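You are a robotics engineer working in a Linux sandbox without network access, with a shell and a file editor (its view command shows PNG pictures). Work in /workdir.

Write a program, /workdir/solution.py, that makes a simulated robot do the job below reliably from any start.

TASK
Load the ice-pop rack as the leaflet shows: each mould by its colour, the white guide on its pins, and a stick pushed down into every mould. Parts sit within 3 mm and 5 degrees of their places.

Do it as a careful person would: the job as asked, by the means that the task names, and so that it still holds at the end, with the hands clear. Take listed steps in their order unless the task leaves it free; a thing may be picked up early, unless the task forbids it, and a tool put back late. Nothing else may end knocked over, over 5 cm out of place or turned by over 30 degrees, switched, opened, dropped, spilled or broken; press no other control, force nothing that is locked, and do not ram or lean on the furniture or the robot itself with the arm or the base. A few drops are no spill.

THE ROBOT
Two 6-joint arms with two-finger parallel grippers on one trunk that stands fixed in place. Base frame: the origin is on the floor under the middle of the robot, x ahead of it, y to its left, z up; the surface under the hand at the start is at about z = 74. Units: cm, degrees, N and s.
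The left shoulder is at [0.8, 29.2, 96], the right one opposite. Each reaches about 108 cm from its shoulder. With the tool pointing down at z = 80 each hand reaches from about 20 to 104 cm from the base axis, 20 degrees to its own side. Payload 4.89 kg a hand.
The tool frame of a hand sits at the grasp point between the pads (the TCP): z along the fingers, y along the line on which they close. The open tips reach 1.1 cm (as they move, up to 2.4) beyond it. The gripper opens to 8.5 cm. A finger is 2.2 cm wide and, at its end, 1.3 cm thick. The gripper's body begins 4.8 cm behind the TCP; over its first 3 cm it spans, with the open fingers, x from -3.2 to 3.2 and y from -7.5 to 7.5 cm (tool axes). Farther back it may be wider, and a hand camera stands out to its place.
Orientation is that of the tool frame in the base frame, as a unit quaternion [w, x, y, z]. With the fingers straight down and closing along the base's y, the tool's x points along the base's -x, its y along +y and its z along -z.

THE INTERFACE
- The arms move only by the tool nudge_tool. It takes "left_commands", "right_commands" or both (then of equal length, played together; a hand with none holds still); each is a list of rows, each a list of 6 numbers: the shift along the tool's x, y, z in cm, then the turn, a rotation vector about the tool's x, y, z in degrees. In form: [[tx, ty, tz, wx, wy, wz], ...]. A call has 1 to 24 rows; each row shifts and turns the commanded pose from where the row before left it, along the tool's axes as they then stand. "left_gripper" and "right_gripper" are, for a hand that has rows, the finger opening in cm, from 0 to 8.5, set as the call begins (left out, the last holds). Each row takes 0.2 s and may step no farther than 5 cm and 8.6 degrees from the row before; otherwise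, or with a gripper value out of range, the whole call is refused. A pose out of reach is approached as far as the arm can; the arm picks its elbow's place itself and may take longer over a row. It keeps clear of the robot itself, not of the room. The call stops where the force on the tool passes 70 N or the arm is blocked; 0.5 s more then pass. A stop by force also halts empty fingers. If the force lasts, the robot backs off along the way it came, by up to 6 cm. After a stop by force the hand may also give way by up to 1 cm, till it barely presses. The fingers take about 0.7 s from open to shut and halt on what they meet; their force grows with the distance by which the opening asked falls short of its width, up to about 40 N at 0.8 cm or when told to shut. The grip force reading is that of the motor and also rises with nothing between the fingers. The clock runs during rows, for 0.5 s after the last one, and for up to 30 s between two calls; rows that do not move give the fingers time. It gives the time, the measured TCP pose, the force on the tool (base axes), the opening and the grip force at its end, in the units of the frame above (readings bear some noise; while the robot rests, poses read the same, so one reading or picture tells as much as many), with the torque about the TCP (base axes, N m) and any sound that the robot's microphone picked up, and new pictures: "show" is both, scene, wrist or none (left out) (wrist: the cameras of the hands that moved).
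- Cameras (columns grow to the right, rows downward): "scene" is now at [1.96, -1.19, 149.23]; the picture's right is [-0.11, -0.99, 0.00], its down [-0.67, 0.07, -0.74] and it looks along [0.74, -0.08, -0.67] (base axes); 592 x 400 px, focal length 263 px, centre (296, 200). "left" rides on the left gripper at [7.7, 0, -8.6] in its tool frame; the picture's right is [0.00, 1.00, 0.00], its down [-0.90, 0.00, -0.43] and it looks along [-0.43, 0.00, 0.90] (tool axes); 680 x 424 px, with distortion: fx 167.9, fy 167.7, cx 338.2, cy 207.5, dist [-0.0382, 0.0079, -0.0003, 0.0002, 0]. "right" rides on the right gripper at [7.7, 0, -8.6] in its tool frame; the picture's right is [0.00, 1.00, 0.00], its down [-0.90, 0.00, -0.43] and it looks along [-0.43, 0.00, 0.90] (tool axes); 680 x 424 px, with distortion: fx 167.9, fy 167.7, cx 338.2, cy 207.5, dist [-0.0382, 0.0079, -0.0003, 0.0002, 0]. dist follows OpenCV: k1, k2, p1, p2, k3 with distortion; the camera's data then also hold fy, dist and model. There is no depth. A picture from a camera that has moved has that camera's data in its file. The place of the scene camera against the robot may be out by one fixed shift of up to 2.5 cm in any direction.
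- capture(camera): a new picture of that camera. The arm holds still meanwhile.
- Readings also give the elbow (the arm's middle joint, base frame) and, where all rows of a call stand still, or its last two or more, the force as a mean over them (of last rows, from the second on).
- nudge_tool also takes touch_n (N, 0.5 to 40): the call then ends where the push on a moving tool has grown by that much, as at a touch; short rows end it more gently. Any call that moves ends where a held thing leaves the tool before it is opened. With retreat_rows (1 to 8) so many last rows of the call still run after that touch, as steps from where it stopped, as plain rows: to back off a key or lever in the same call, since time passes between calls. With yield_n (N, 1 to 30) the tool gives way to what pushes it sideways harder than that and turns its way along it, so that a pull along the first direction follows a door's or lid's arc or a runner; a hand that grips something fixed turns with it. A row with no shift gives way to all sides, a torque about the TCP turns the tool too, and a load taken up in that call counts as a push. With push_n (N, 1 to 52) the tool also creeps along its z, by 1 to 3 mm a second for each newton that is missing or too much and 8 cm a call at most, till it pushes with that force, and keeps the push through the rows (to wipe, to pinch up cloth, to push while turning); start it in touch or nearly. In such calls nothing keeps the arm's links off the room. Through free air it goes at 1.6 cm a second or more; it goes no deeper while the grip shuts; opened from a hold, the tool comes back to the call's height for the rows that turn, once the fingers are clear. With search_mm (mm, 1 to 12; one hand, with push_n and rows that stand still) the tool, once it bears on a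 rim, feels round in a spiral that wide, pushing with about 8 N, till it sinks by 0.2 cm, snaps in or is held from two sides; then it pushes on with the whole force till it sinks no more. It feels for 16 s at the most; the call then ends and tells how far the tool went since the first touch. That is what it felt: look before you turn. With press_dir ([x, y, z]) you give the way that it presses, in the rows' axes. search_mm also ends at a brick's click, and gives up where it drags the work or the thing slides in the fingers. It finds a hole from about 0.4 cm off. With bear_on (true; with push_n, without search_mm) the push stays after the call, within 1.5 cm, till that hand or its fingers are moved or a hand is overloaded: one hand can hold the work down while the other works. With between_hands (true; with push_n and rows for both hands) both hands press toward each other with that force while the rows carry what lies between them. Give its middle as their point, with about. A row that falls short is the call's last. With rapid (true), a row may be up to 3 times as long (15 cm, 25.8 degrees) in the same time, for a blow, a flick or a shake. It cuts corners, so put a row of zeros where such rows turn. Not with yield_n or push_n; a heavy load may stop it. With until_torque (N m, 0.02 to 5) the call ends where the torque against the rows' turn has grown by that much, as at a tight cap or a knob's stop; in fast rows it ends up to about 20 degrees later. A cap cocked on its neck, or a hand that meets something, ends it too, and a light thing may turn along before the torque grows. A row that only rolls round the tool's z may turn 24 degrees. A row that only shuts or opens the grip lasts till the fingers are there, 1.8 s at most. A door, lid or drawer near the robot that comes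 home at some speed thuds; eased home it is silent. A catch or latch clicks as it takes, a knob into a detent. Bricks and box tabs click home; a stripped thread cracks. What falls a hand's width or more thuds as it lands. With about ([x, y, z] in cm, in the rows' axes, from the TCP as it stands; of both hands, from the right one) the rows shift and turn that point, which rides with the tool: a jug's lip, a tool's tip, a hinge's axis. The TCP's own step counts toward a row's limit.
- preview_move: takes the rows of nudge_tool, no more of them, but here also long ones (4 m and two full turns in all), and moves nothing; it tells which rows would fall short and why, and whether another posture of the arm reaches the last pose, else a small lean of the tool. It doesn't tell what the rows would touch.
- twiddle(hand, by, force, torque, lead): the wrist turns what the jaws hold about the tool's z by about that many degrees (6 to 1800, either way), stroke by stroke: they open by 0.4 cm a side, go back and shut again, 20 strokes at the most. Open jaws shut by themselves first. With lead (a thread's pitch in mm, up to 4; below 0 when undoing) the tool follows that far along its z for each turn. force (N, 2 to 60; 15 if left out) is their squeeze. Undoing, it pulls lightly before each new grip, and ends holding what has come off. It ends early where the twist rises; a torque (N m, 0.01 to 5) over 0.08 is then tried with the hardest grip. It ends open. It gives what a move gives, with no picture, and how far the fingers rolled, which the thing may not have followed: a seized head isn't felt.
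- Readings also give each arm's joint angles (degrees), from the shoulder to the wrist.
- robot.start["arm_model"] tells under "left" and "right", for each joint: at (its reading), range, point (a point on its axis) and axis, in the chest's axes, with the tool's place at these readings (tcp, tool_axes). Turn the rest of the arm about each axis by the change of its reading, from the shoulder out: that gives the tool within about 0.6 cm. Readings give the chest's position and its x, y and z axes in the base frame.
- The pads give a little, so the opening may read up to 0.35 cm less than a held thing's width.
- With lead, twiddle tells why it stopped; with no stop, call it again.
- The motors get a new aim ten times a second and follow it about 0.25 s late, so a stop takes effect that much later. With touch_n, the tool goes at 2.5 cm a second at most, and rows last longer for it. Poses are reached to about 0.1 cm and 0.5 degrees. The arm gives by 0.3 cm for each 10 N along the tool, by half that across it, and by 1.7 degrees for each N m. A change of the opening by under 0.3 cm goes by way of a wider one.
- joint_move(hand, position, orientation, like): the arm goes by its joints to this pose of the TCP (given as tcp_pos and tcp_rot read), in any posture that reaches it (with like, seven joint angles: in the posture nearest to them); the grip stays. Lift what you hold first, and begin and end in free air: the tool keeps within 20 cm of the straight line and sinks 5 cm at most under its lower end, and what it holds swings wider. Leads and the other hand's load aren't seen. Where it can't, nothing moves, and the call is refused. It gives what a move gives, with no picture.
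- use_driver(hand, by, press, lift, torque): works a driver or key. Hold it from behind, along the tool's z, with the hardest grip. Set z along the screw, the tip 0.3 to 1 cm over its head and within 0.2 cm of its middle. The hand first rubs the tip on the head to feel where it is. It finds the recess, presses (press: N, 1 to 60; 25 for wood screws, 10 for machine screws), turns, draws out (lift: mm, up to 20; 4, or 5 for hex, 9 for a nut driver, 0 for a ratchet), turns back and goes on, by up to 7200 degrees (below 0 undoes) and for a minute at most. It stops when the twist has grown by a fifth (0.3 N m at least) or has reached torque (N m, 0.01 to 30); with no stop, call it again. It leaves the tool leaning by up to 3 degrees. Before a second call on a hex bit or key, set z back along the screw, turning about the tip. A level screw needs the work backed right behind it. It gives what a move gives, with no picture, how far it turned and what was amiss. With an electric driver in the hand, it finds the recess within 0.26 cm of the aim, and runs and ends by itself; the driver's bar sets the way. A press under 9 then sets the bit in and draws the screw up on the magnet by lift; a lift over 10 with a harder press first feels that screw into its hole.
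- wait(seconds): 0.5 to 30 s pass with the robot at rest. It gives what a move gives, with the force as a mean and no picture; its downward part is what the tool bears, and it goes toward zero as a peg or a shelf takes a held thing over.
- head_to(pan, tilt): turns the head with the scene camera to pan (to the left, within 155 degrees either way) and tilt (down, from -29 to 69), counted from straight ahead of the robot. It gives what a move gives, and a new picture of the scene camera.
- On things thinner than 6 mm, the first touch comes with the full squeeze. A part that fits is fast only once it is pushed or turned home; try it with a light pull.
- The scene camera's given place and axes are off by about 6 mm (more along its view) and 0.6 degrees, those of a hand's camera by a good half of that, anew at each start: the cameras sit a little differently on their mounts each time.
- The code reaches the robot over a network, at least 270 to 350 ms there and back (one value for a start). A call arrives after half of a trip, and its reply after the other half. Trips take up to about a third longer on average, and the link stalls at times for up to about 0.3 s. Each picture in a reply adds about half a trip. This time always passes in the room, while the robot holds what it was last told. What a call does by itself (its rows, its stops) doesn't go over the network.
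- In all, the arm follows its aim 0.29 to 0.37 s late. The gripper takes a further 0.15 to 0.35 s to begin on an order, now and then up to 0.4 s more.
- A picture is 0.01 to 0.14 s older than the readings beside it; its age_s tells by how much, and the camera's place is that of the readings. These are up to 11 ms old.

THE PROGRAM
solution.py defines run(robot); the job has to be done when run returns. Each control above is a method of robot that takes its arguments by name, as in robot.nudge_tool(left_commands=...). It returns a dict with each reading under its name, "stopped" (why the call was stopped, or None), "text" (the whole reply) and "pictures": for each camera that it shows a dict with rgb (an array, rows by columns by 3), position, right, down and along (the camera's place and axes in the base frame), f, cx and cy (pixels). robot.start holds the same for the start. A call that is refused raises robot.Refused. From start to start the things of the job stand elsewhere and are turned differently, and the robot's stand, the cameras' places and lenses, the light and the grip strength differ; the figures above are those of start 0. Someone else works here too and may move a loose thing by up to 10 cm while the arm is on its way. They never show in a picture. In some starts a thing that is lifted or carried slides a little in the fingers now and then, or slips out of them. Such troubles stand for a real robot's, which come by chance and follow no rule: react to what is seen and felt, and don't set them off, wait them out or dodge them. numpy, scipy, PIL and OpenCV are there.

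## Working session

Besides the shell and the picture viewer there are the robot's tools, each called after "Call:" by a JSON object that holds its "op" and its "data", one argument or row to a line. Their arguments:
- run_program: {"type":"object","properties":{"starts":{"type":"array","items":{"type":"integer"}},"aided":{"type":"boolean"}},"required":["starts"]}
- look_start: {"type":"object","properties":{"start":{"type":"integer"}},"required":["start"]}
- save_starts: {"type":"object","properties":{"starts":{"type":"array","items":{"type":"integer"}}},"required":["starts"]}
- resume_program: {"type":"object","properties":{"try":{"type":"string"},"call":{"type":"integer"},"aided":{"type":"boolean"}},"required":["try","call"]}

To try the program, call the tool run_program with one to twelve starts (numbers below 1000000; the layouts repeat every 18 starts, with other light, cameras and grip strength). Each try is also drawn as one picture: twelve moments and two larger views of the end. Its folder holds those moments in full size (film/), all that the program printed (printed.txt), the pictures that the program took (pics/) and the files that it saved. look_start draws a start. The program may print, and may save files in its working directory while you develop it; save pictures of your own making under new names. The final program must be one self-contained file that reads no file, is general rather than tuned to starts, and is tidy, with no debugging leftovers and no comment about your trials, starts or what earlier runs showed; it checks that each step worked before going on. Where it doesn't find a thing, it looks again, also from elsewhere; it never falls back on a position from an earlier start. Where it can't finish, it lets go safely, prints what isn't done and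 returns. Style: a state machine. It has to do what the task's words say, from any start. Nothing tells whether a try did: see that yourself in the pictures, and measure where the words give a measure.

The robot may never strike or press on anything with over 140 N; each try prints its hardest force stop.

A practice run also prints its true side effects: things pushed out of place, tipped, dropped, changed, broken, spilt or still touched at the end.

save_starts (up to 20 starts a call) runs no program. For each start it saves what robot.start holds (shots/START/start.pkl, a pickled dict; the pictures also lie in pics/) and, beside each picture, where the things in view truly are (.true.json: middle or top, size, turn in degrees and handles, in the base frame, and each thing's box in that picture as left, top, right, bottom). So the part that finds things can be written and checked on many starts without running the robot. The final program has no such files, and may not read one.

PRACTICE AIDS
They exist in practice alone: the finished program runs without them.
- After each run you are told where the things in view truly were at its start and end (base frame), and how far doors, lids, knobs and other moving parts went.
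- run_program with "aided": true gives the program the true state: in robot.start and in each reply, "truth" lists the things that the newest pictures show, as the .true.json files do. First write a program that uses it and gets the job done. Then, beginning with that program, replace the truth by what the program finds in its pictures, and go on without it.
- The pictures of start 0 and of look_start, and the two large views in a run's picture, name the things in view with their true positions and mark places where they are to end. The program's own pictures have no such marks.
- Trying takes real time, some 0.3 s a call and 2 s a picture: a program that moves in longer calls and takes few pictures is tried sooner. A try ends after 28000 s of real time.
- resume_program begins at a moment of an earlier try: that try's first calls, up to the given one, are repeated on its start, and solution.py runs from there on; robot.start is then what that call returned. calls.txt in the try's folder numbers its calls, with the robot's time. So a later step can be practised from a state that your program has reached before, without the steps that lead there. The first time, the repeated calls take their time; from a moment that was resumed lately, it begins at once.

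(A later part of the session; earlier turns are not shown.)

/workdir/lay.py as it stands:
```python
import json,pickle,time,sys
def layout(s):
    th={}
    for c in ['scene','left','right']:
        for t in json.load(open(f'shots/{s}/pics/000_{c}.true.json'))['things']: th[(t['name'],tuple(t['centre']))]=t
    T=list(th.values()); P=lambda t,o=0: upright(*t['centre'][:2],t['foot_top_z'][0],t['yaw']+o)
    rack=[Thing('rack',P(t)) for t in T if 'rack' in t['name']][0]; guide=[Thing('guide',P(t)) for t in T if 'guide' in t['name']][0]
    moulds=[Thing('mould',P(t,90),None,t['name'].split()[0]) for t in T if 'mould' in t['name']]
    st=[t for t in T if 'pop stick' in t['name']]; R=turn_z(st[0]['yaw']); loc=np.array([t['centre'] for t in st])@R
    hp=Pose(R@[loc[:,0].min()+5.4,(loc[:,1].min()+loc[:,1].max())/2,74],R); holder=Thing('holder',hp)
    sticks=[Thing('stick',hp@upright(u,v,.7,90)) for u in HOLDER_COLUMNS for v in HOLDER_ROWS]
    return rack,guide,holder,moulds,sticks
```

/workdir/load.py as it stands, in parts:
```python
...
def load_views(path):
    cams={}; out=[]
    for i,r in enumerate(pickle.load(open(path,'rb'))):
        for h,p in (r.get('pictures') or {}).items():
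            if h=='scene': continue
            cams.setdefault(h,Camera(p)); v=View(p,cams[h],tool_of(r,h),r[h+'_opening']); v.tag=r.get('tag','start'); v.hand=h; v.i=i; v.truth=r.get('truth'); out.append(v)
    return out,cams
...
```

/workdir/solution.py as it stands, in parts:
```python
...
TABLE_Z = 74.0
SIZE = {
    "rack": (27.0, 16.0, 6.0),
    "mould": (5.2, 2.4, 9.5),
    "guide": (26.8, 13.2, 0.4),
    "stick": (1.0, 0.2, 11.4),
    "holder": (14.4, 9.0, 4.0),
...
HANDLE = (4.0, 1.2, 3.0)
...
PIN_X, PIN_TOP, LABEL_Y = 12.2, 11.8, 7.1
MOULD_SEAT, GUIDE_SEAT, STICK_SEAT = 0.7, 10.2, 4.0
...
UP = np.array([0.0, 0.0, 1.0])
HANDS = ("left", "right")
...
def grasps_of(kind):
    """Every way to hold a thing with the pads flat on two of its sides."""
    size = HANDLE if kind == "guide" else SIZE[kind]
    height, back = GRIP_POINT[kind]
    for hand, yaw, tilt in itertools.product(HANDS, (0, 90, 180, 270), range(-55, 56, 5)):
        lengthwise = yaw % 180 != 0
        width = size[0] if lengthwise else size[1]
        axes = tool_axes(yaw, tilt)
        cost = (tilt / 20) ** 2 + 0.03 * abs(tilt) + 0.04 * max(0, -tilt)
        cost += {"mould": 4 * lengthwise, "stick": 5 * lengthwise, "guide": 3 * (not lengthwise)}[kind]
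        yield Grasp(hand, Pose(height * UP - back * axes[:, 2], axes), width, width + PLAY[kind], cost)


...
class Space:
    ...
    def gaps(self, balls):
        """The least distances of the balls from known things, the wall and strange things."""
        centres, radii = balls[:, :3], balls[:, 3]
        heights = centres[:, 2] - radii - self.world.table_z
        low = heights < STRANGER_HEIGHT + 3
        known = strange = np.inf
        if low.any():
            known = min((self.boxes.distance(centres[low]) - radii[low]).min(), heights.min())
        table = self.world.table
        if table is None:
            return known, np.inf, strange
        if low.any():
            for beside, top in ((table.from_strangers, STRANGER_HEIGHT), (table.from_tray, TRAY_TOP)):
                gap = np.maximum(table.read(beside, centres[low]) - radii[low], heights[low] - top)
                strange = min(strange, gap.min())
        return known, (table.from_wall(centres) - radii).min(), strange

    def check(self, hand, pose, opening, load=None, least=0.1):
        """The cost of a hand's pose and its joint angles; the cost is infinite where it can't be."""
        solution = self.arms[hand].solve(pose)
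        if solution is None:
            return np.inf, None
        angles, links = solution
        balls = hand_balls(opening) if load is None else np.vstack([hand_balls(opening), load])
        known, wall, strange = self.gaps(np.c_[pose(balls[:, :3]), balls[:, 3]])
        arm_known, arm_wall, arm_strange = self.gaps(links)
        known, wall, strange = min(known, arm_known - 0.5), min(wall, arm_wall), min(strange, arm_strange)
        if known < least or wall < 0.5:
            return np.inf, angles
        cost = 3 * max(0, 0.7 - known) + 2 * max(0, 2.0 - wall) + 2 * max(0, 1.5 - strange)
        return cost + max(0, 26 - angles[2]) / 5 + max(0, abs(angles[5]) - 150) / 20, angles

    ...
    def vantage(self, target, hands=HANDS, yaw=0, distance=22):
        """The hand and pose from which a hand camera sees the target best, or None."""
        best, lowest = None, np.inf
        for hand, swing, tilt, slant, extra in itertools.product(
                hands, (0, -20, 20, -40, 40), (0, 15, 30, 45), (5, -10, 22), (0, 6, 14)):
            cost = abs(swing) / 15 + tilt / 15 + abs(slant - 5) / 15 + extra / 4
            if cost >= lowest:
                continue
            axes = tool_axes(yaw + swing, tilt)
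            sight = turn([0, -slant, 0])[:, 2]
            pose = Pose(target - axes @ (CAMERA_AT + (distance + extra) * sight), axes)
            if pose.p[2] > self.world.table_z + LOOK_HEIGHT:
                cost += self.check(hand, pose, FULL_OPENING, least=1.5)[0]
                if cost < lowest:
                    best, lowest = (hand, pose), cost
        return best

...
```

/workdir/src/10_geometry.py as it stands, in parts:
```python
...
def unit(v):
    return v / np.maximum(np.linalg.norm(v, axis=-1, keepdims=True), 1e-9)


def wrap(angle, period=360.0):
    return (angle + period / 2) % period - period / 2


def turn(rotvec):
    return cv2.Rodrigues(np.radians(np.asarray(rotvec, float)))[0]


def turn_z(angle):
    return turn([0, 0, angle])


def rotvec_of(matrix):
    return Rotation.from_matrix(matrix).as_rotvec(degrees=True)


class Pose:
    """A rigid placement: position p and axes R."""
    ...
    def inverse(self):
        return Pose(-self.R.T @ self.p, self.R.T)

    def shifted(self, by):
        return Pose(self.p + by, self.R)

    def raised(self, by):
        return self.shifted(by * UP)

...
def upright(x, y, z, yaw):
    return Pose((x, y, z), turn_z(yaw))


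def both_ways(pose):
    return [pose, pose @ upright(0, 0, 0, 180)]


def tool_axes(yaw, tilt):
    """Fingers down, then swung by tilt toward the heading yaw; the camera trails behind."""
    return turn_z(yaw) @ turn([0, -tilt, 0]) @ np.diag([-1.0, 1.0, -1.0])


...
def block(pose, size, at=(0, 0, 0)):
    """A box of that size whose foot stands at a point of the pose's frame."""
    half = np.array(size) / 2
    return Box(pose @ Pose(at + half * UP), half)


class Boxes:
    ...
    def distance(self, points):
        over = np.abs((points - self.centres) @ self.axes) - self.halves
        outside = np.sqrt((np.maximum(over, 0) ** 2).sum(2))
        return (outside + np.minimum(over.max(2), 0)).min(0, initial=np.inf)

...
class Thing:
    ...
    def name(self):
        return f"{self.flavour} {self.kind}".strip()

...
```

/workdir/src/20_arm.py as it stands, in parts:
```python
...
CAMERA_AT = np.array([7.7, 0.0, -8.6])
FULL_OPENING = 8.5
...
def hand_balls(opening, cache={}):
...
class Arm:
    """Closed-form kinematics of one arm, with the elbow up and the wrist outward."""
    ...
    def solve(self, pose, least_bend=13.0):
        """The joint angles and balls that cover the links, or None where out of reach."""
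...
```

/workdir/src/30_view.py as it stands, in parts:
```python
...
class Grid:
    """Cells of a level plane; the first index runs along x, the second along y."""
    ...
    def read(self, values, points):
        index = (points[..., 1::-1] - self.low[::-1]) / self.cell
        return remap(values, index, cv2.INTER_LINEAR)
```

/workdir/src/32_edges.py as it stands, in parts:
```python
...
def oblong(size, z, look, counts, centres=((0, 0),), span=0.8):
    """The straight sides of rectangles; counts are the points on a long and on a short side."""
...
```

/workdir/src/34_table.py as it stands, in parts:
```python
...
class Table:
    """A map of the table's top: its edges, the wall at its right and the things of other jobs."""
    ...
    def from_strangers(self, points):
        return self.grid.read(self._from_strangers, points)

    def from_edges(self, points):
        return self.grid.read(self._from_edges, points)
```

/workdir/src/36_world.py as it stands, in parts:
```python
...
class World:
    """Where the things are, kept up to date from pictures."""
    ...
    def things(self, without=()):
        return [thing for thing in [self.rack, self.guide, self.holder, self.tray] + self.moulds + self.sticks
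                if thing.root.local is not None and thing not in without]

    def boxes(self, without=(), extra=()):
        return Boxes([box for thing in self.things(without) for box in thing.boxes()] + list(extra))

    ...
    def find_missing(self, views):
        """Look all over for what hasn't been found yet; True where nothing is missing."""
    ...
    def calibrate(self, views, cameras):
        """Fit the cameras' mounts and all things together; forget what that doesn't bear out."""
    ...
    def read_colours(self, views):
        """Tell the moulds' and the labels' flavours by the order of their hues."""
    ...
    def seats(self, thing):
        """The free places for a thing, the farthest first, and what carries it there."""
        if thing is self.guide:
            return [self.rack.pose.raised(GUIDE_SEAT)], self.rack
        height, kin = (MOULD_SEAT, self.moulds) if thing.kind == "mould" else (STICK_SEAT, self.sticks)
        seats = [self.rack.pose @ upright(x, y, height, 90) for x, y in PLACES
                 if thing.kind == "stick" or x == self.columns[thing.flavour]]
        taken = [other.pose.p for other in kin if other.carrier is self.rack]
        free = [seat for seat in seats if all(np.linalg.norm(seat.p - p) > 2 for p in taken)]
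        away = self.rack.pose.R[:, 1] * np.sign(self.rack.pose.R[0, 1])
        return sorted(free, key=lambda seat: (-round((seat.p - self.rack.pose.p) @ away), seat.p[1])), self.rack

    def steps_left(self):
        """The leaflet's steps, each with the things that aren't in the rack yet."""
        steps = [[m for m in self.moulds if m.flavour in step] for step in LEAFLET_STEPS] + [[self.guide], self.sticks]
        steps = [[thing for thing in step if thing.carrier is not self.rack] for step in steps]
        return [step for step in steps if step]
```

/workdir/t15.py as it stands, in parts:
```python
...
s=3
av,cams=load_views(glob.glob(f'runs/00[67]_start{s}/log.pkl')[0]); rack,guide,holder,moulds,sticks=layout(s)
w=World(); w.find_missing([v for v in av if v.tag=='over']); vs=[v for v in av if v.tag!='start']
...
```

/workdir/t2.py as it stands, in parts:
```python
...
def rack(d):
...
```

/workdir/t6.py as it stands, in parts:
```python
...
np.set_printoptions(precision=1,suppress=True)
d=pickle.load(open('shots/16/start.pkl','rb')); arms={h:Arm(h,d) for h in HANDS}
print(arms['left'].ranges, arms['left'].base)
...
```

```bash
cd /workdir && cat > src/40_plan.py <<'E'

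# ------------------------------------------------------------------------------ planning

LOOK_HEIGHT = 19.0        # the least of an empty hand that looks round
STRANGER_HEIGHT = 19.0    # assumed for whatever stands on the table and is not of this job
RELAY_COST = 4.0          # of setting a thing down on the way, to take it anew


@dataclass
class Handling:
    """How a kind of thing is held and put in; heights are of its foot above the table."""
    grip: float           # the point between the pads, above the thing's foot
    back: float           # the tool's origin behind that point
    play: float           # the open fingers' room
    sideways: float       # the cost of closing along the longer side
    carry: float
    entry: float          # where it meets the rack, the pins or the guide if it is off
    touch: float          # N


HANDLING = {
    "mould": Handling(grip=8.0, back=0.5, play=1.3, sideways=4, carry=13.4, entry=6.0, touch=4.0),
    "guide": Handling(grip=2.4, back=1.1, play=2.0, sideways=-3, carry=13.4, entry=PIN_TOP, touch=5.0),
    "stick": Handling(grip=9.5, back=1.1, play=1.4, sideways=5, carry=16.8, entry=10.6, touch=3.0),
}


@dataclass
class Grasp:
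    """A hold on a thing: tool is the tool's pose in the thing's frame, once the fingers have
    turned the thing by twist."""
    hand: str
    tool: Pose
    width: float
    opening: float
    cost: float
    twist: float = 0.0

    def on(self, pose):
        return pose @ upright(0, 0, 0, self.twist) @ self.tool


@dataclass
class Transfer:
    """A thing's way to its seat or, where final is False, to a spot on the table."""
    thing: Thing
    grasp: Grasp
    goal: Pose
    cost: float
    final: bool = True


def grasps_of(kind):
    """Every way to hold a thing with the pads flat on two of its sides."""
    size, how = HANDLE if kind == "guide" else SIZE[kind], HANDLING[kind]
    twists = (0, -7, 7) if kind == "guide" else (0,)
    for hand, yaw, tilt, twist in itertools.product(HANDS, (0, 90, 180, 270), range(-55, 56, 5), twists):
        lengthwise = yaw % 180 != 0
        width, axes = size[0] if lengthwise else size[1], tool_axes(yaw, tilt)
        cost = (tilt / 20) ** 2 + 0.03 * abs(tilt) + 0.04 * max(0, -tilt) + abs(twist) / 4
        cost += lengthwise * how.sideways - min(how.sideways, 0)
        yield Grasp(hand, Pose(how.grip * UP - how.back * axes[:, 2], axes), width, width + how.play, cost, twist)


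class Space:
    """The room as the arms have to know it."""

    def __init__(self, arms, table, boxes):
        self.arms, self.table, self.boxes = arms, table, boxes

    def gaps(self, balls):
        """The least distances of the balls from known things, the wall and strange things."""
        centres, radii = balls[:, :3], balls[:, 3]
        heights = centres[:, 2] - radii - TABLE_Z
        low = heights < STRANGER_HEIGHT + 3
        known = wall = strange = np.inf
        if low.any():
            known = min((self.boxes.distance(centres[low]) - radii[low]).min(), heights.min())
        if self.table:
            wall = (centres[:, 1] - radii).min() - self.table.wall
        if self.table and low.any():
            beside = self.table.from_strangers(centres[low]) - radii[low]
            strange = np.maximum(beside, heights[low] - STRANGER_HEIGHT).min()
        return known, wall, strange

    def check(self, hand, pose, opening, least=0.1):
        """The cost of a hand's pose and its joint angles; the cost is infinite where it can't be."""
        solution = self.arms[hand].solve(pose)
        if solution is None:
            return np.inf, None
        angles, links = solution
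        balls = hand_balls(opening)
        known, wall, strange = self.gaps(np.c_[pose(balls[:, :3]), balls[:, 3]])
        arm_known, arm_wall, arm_strange = self.gaps(links)
        known, wall, strange = min(known, arm_known - 0.3), min(wall, arm_wall), min(strange, arm_strange)
        if known < least or wall < 0.5:
            return np.inf, angles
        cost = 3 * max(0, 0.7 - known) + 2 * max(0, 2.0 - wall) + 2 * max(0, 1.5 - strange)
        return cost + max(0, 26 - angles[2]) / 5 + max(0, abs(angles[5]) - 150) / 20, angles

    def visit_cost(self, grasp, tool, rise):
        """The cost of coming straight down by rise to the tool's pose."""
        if self.arms[grasp.hand].solve(tool.raised(rise)) is None:
            return np.inf
        cost, low = self.check(grasp.hand, tool, grasp.opening)
        if not np.isfinite(cost):
            return cost
        extra, high = self.check(grasp.hand, tool.raised(rise), grasp.opening)
        return np.inf if abs(high[5] - low[5]) > 90 else cost + extra / 2

    def picks(self, kind, pose, limit=np.inf):
        """The grasps that can take a thing from its pose, with their costs, the cheapest first."""
        rise = TABLE_Z + HANDLING[kind].carry - pose.p[2]
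        picks = [(g.cost + self.visit_cost(g, g.on(pose), rise), g) for g in grasps_of(kind) if g.cost < limit]
        return sorted((pick for pick in picks if pick[0] < limit), key=lambda pick: pick[0])

    def best_transfer(self, thing, picks, goals, limit=np.inf):
        """The cheapest of the picks that can also set the thing down at a goal, best the first."""
        best = None
        for (cost, grasp), (rank, goal) in itertools.product(picks, enumerate(goals)):
            rise = TABLE_Z + HANDLING[thing.kind].carry - goal.p[2]
            for way in both_ways(goal) if cost + 1.5 * rank < limit else ():
                total = cost + 1.5 * rank + abs(wrap((way @ grasp.tool).yaw)) / 180
                total += self.visit_cost(grasp, way @ grasp.tool, rise)
                if total < limit:
                    best, limit = Transfer(thing, grasp, way, total), total
        return best

    def free_spots(self, kind, near, count):
        """Places on the bare table with room for a thing, well apart, the nearest first."""
        points = Grid((50, -60), (106, 40), 2.0).points(TABLE_Z).reshape(-1, 3)
        spots, yaw = [], 0 if kind == "mould" else 90
        outline = oblong(SIZE[kind], 1, ANY, (9, 5), span=1).at(upright(0, 0, 0, yaw)).points
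        for point in points[np.argsort(np.linalg.norm(points - near, axis=1))]:
            rim = np.vstack([outline + point, point + UP])
            if (len(spots) < count and all(np.linalg.norm(point - spot.p) > 5 for spot in spots)
                    and self.table.from_edges(rim).min() > 2.5 and self.table.from_strangers(rim).min() > 3
                    and self.boxes.distance(rim).min() > 2.0):
                spots.append(upright(*point, yaw))
        return spots

    def best_relay(self, thing, picks, later, goals, limit):
        """The first leg of the cheapest way over a spot on the table; later is the space of the second."""
        best = None
        for spot in self.free_spots(thing.kind, np.array([75, -10, TABLE_Z]), 24):
            first = self.best_transfer(thing, picks, [spot], limit - RELAY_COST)
            left = limit - RELAY_COST - first.cost if first else 0
            second = later.best_transfer(thing, later.picks(thing.kind, spot, left), goals, left)
            if second:
                limit = first.cost + second.cost + RELAY_COST
                best = replace(first, cost=limit, final=False)
        return best

    def vantage(self, target, hands=HANDS, yaw=0, distance=22):
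        """The hand and pose from which a hand camera sees the target best, or None."""
        best, lowest = None, np.inf
        for hand, swing, tilt, slant, extra in itertools.product(
                hands, (0, -20, 20, -40, 40), (0, 15, 30, 45), (5, -10, 22), (0, 6, 14)):
            cost = abs(swing) / 15 + tilt / 15 + abs(slant - 5) / 15 + extra / 4
            axes = tool_axes(yaw + swing, tilt)
            pose = Pose(target - axes @ (CAMERA_AT + (distance + extra) * turn([0, -slant, 0])[:, 2]), axes)
            if cost < lowest and pose.p[2] > TABLE_Z + LOOK_HEIGHT:
                cost += self.check(hand, pose, FULL_OPENING, least=1.5)[0]
                if cost < lowest:
                    best, lowest = (hand, pose), cost
        return best

    def route(self, hand, start, end, balls):
        """Poses that lead the hand, with its balls, from start to end through free air, or None."""
        base = self.arms[hand].base
        routes = [[start, end]]
        for inward, lift in ((0, 4), (8, 0), (0, 8), (8, 5), (18, 3), (28, 8)):
            shift = [lift * UP + inward * unit((base - p.p) * [1, 1, 0]) for p in (start, end)]
            away = np.array([0, inward / 2 if hand == "right" else 0, 0])
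            routes.append([start, start.shifted(shift[0] + away), end.shifted(shift[1] + away), end])
        best, lowest = None, np.inf
        for rank, corners in enumerate(routes):
            for rounds in (0, -1, 1):
                poses = []
                for k, (a, b) in enumerate(zip(corners, corners[1:])):
                    poses += glide(a, b, rounds=rounds if k == len(corners) // 2 - 1 else 0)
                cost = rank + self._route_cost(hand, [start] + poses, balls)
                if cost < lowest:
                    best, lowest = poses, cost
                if np.isfinite(cost):
                    break
            if lowest <= rank + 1:
                break
        return best

    def _route_cost(self, hand, poses, balls):
        poses = poses[:1] + [p for a, b in zip(poses, poses[1:]) for p in (between(a, b, 0.5), b)]
        solutions = [self.arms[hand].solve(p, least_bend=9) for p in poses]
        if any(s is None for s in solutions[1:]):
            return np.inf
        if np.abs(np.diff([s[0][5] for s in solutions if s is not None])).max(initial=0) > 90:
            return np.inf
        gaps = np.array([self.gaps(np.vstack([np.c_[p(balls[:, :3]), balls[:, 3]], s[1]]))
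                         for p, s in zip(poses, solutions) if s is not None])
        allowed = np.minimum(np.minimum(gaps[0], gaps[-1]) - 0.2, (0.9, 1.5, 1.5))
        short = np.maximum(allowed - gaps.min(0), 0)
        return np.inf if short[:2].any() else 3 * short[2]


def between(start, end, share, rounds=0):
    """A pose on the way. The turn is split into one about the vertical and the rest, so that
    an upright load stays upright."""
    swing = wrap(end.yaw - start.yaw) + 360 * rounds
    rest = rotvec_of((turn_z(swing) @ start.R).T @ end.R)
    return Pose(start.p + share * (end.p - start.p), turn_z(share * swing) @ start.R @ turn(share * rest))


def glide(start, end, step=4.6, rounds=0):
    """Poses, one for each row, from start to end with a soft start and stop."""
    angle = 100 * np.linalg.norm(rotvec_of(start.R.T @ between(start, end, 0.01, rounds).R))
    work = max(np.linalg.norm(end.p - start.p) / step, angle / 7.4)
    weights = np.ones(math.ceil(work + 1) if work > 0.5 else 1)
    weights[[0, -1]] = 0.5
    return [between(start, end, share, rounds) for share in np.cumsum(weights) / weights.sum()]


class Planner:
    """Chooses what to move next, and how."""

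    def __init__(self, world, arms):
        self.world, self.arms = world, arms

    def space(self, without=(), extra=()):
        return Space(self.arms, self.world.table, self.world.boxes(without, extra))

    def next_transfer(self, things):
        """The best way on for one of the things, or None."""
        best = None
        for thing in things:
            space, limit = self.space([thing]), best.cost if best else np.inf
            best = space.best_transfer(thing, space.picks(thing.kind, thing.pose, limit),
                                       self.world.seats(thing), limit) or best
            if best and best.cost < 1:
                break
        for thing in things:
            if thing.kind != "stick" and (best is None or best.cost > RELAY_COST + 2):
                space = self.space([thing])
                best = space.best_relay(thing, space.picks(thing.kind, thing.pose), space,
                                        self.world.seats(thing), best.cost if best else np.inf) or best
        return best

    def early_transfer(self):
        """Where the loaded rack would bar the arm from the guide, a move of it to a better spot."""
        world, guide = self.world, self.world.guide
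        loaded = [block(world.rack.pose @ upright(x, y, MOULD_SEAT, 90), SIZE["mould"]) for x, y in PLACES]
        later, now = self.space([guide] + world.moulds, loaded), self.space([guide])
        if later.picks("guide", guide.pose):
            return None
        return now.best_relay(guide, now.picks("guide", guide.pose), later, world.seats(guide), np.inf)
E
python3 - <<'E'
s=open('/workdir/src/36_world.py').read()
s=s.replace('"""The free places for a thing, the farthest first, and what carries it there."""','"""The free places for a thing in the rack, the farthest first."""').replace('GUIDE_SEAT)], self.rack','GUIDE_SEAT)]').replace('seat.p[1])), self.rack','seat.p[1]))')
open('/workdir/src/36_world.py','w').write(s)
E
cat > tplan.py <<'E'
exec(open('load.py').read())
d=pickle.load(open('shots/16/start.pkl','rb')); arms={h:Arm(h,d) for h in HANDS}
def desc(t): 
    g=t.grasp; tl=t.goal@g.tool
    return f"{t.thing.name[0]}:{g.hand[0]}{'L' if g.width in(5.2,4.0,1.0) else 'F'}{np.degrees(np.arcsin(-g.tool.R[2,0])):.0f}/{tl.yaw:.0f}={t.cost:.1f}"+('' if t.final else f'>>{t.goal.p[:2]}')
for s in map(int,sys.argv[1:]):
    av,cams=load_views(glob.glob(f'runs/00[67]_start{s}/log.pkl')[0]); vs=[v for v in av if v.tag!='start']
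    w=World(); w.find_missing(vs[:4]); w.calibrate(vs,list(cams.values())); w.find_missing(vs); w.read_colours(vs); w.table=Table(vs,w.things())
    P=Planner(w,arms); t0=time.time(); out=[]; t=P.early_transfer(); at={'left':Pose((40,45,108),tool_axes(0,0)),'right':Pose((36,-30,108),tool_axes(0,0))}
    while w.steps_left():
        t=t or P.next_transfer(w.steps_left()[0])
        if t is None: out.append('NONE '+w.steps_left()[0][0].name); break
        g=t.grasp; c=TABLE_Z+HANDLING[t.thing.kind].carry; a=g.on(t.thing.pose).raised(c-t.thing.pose.p[2]); b=(t.goal@g.tool).raised(c-t.goal.p[2])
        r1=P.space().route(g.hand,at[g.hand],a,hand_balls(g.opening)); load=np.vstack([x.balls() for x in t.thing.boxes(g.tool.inverse())])
        r2=P.space([t.thing]).route(g.hand,a,b,np.vstack([hand_balls(g.width),load])); at[g.hand]=b
        out.append(desc(t)+f'[{len(r1) if r1 else None},{len(r2) if r2 else None}]'); t.thing.put(t.goal,w.rack if t.final else None); t=None
    print(s,' '.join(out),round(time.time()-t0,1))
E
python3 tplan.py 0 1 3 4
```

```text
0 m:rF-0/2=0.0[13,6] l:rF10/2=1.2[10,11] m:lF25/2=2.9[16,12] l:lF40/-0=10.4>>[74. 20.][8,9] l:lF10/2=0.8[6,10] p:rF-0/2=0.0[6,9] h:rF-0/2=0.0[8,6] h:rF10/2=0.6[9,9] p:lF-0/-0=5.2>>[74. 20.][10,5] p:rF15/2=1.2[11,12] g:rL5/2=0.8[7,5] s:rF-0/2=0.0[7,5] s:rF-0/2=0.0[5,6] s:rF-0/2=0.0[5,7] s:rF-0/2=0.0[7,8] s:rF-0/2=2.0[9,6] s:rF-0/2=2.0[6,7] s:rL10/92=7.3[14,26] s:rL10/-88=6.1[26,10] 11.4
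1 m:rF-0/6=0.0[13,12] l:rF5/6=0.2[4,5] l:lF10/6=0.6[11,10] m:lF5/6=0.2[7,6] p:rF-0/6=0.0[6,9] h:rF-0/6=0.3[7,6] h:rF15/6=1.6[9,9] p:rF20/6=2.9[10,11] g:rL10/6=0.7[7,6] s:rF-0/6=0.0[7,5] s:rF-0/6=0.0[5,6] s:rF15/6=1.1[7,8] s:rF15/6=2.6[8,9] s:rL10/-84=6.0[15,7] s:rL15/-84=7.7[7,8] s:rL20/96=8.3[9,27] s:rL20/-84=7.1[27,11] 9.1
3 g:rL-40/180=31.3>>[102.  -4.][27,2] m:rF5/-8=0.6[26,9] m:lF5/-8=0.3[15,6] l:lF10/-8=2.1[5,6] l:lF20/-8=2.7[14,13] h:rF-0/-8=0.0[25,25] h:lF15/-8=1.6[8,9] p:rF15/-8=1.6[8,9] p:lF20/-8=2.6[10,11] g:rL-35/172=11.3[34,6] s:rF-0/-8=0.0[27,5] s:rF-0/-8=0.0[5,6] s:rF20/-8=1.6[7,8] s:rF30/-8=3.7[8,9] s:rL15/82=6.5[14,26] s:rL15/82=7.7[26,26] s:rL25/82=8.9[26,26] s:rL20/82=7.8[26,26] 11.2
4 m:lF-0/1=0.0[12,6] m:lF-0/1=0.0[5,6] l:lF10/1=0.6[16,16] l:lF25/1=3.2[10,10] p:rF5/1=0.2[14,9] h:rF-0/1=0.0[8,7] h:lF5/1=0.2[8,9] p:lF25/1=4.1[11,12] g:rL10/1=1.4[5,6] s:rF10/1=0.6[22,22] s:rF-0/1=0.0[22,22] s:rF5/1=0.5[22,22] s:rF20/1=2.0[22,22] s:rL15/-89=6.5[10,7] s:rL20/-89=8.2[7,8] s:rL25/91=9.0[8,22] s:rL30/-89=8.6[22,11] 6.5
```

```bash
cd /workdir; ls; wc -l src/*; cat src/10_geometry.py
```

```text
dev
dev.py
explore1.py
lay.py
load.py
lt.py
pics
runs
sh.py
shots
solution.py
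src
start0
t1.py
t10.py
t11.py
t12.py
t13.py
t14.py
t15.py
t2.py
t3.py
t4.py
t5.py
t6.py
t7.py
t8.py
t9.py
tplan.py
up.py
xlib.py
  190 src/10_geometry.py
   91 src/20_arm.py
   91 src/30_view.py
  284 src/32_edges.py
   43 src/34_table.py
  144 src/36_world.py
  254 src/40_plan.py
   71 src/50_rig.py
 1168 total
"""Load the ice-pop rack: moulds by colour, the guide on its pins, a stick in every mould.

Lengths are in cm and angles in degrees. A thing's own frame stands in the middle of its
foot, with z up and x along its longer side.
"""
import itertools
import math
from dataclasses import dataclass, field, replace

import cv2
import numpy as np
from scipy import fft, ndimage
from scipy.optimize import least_squares
from scipy.spatial.transform import Rotation

# ---------------------------------------------------------------------------- the parts

TABLE_Z = 74.0
SIZE = {
    "rack": (27.0, 16.0, 6.0),
    "mould": (5.2, 2.4, 9.5),
    "guide": (26.8, 13.2, 0.4),
    "stick": (1.0, 0.2, 11.4),
    "holder": (14.4, 9.0, 4.0),
    "tray": (20.4, 15.8, 3.2),
}
HANDLE = (4.0, 1.2, 3.0)
COLUMNS, ROWS = (-8.25, -2.75, 2.75, 8.25), (-3.4, 3.4)
PIN_X, PIN_TOP, LABEL_Y = 12.2, 11.8, 7.1
MOULD_SEAT, GUIDE_SEAT, STICK_SEAT = 0.7, 10.2, 4.0
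TRAY_FLOOR = 0.5
HOLDER_COLUMNS, HOLDER_ROWS, HOLDER_FLOOR = (-5.4, -1.8, 1.8, 5.4), (-2.5, 2.5), 0.7
FLAVOURS_BY_HUE = ("hibiscus", "mamey", "pineapple", "lime")
LEAFLET_STEPS = (("lime", "mamey"), ("pineapple", "hibiscus"))

UP = np.array([0.0, 0.0, 1.0])
HANDS = ("left", "right")


# ----------------------------------------------------------------------------- geometry

def unit(v):
    return v / np.maximum(np.linalg.norm(v, axis=-1, keepdims=True), 1e-9)


def wrap(angle, period=360.0):
    return (angle + period / 2) % period - period / 2


def turn(rotvec):
    return cv2.Rodrigues(np.radians(np.asarray(rotvec, float)))[0]


def turn_z(angle):
    return turn([0, 0, angle])


def rotvec_of(matrix):
    return Rotation.from_matrix(matrix).as_rotvec(degrees=True)


class Pose:
    """A rigid placement: position p and axes R."""

    def __init__(self, p=(0, 0, 0), R=None):
        self.p = np.array(p, float)
        self.R = np.eye(3) if R is None else R

    def __matmul__(self, other):
        return Pose(self.p + self.R @ other.p, self.R @ other.R)

    def __call__(self, points):
        return np.asarray(points, float) @ self.R.T + self.p

    def inverse(self):
        return Pose(-self.R.T @ self.p, self.R.T)

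    def shifted(self, by):
        return Pose(self.p + by, self.R)

    def raised(self, by):
        return self.shifted(by * UP)

    def varied(self, x, pivot=(0, 0, 0)):
        """Shifted by x[:3] and turned by x[3:] about pivot, all in the pose's own axes."""
        R = turn(x[3:6])
        return self @ Pose(x[:3] + pivot - R @ pivot, R)

    @property
    def yaw(self):
        return math.degrees(math.atan2(-self.R[0, 1], self.R[1, 1]))

    @property
    def lean(self):
        return math.degrees(math.acos(min(1.0, max(-1.0, self.R[2, 2]))))


def upright(x, y, z, yaw):
    return Pose((x, y, z), turn_z(yaw))


def both_ways(pose):
    return [pose, pose @ upright(0, 0, 0, 180)]


def tool_axes(yaw, tilt):
    """Fingers down, then swung by tilt toward the heading yaw; the camera trails behind."""
    return turn_z(yaw) @ turn([0, -tilt, 0]) @ np.diag([-1.0, 1.0, -1.0])


@dataclass
class Box:
    pose: Pose
    half: np.ndarray

    def lattice(self, count):
        return self.pose(np.array(list(itertools.product(np.linspace(-1, 1, count), repeat=3))) * self.half)

    def balls(self, smallest=0.5):
        """Rows of x, y, z and radius: balls that fill the box."""
        radius = self.half.min()
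        spans = [np.linspace(radius - h, h - radius, 1 + math.ceil(1.6 * (h - radius) / max(radius, smallest)))
                 for h in self.half]
        centres = self.pose(list(itertools.product(*spans)))
        return np.c_[centres, np.full(len(centres), radius)]


def block(pose, size, at=(0, 0, 0)):
    """A box of that size whose foot stands at a point of the pose's frame."""
    half = np.array(size) / 2
    return Box(pose @ Pose(at + half * UP), half)


class Boxes:
    """Many boxes, for tests against many points at once."""

    def __init__(self, boxes):
        self.axes = np.array([b.pose.R for b in boxes]).reshape(-1, 3, 3)
        self.centres = np.array([b.pose.p for b in boxes]).reshape(-1, 1, 3)
        self.halves = np.array([b.half for b in boxes]).reshape(-1, 1, 3)

    def distance(self, points):
        over = np.abs((points - self.centres) @ self.axes) - self.halves
        outside = np.sqrt((np.maximum(over, 0) ** 2).sum(2))
        return (outside + np.minimum(over.max(2), 0)).min(0, initial=np.inf)

    def hide(self, eye, points):
        """Which points are hidden from the eye by one of the boxes."""
        start = (eye - self.centres) @ self.axes
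        way = (points - eye) @ self.axes
        way = np.where(np.abs(way) < 1e-9, 1e-9, way)
        a, b = (-self.halves - start) / way, (self.halves - start) / way
        enter, leave = np.minimum(a, b).max(2), np.maximum(a, b).min(2)
        return ((enter < leave) & (enter < 0.995) & (leave > 0)).any(0)


@dataclass(eq=False)
class Thing:
    """A part: local is its pose in its carrier, or in the room; None while that isn't known."""
    kind: str
    local: Pose = None
    carrier: "Thing" = None
    flavour: str = ""

    @property
    def name(self):
        return f"{self.flavour} {self.kind}".strip()

    @property
    def pose(self):
        return self.carrier.pose @ self.local if self.carrier else self.local

    @property
    def root(self):
        return self.carrier.root if self.carrier else self

    def put(self, pose, carrier=None):
        self.local, self.carrier = carrier.pose.inverse() @ pose if carrier else pose, carrier

    def boxes(self, pose=None):
        pose = pose or self.pose
        boxes = [block(pose, SIZE[self.kind])]
        if self.kind == "guide":
            boxes.append(block(pose, HANDLE, (0, 0, SIZE["guide"][2])))
        if self.kind == "rack":
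            for x in (-PIN_X, PIN_X):
                boxes.append(block(pose, (1.4, 1.4, GUIDE_SEAT), (x, 0, 0)))
                boxes.append(block(pose, (0.7, 0.7, PIN_TOP), (x, 0, 0)))
        return boxes
```

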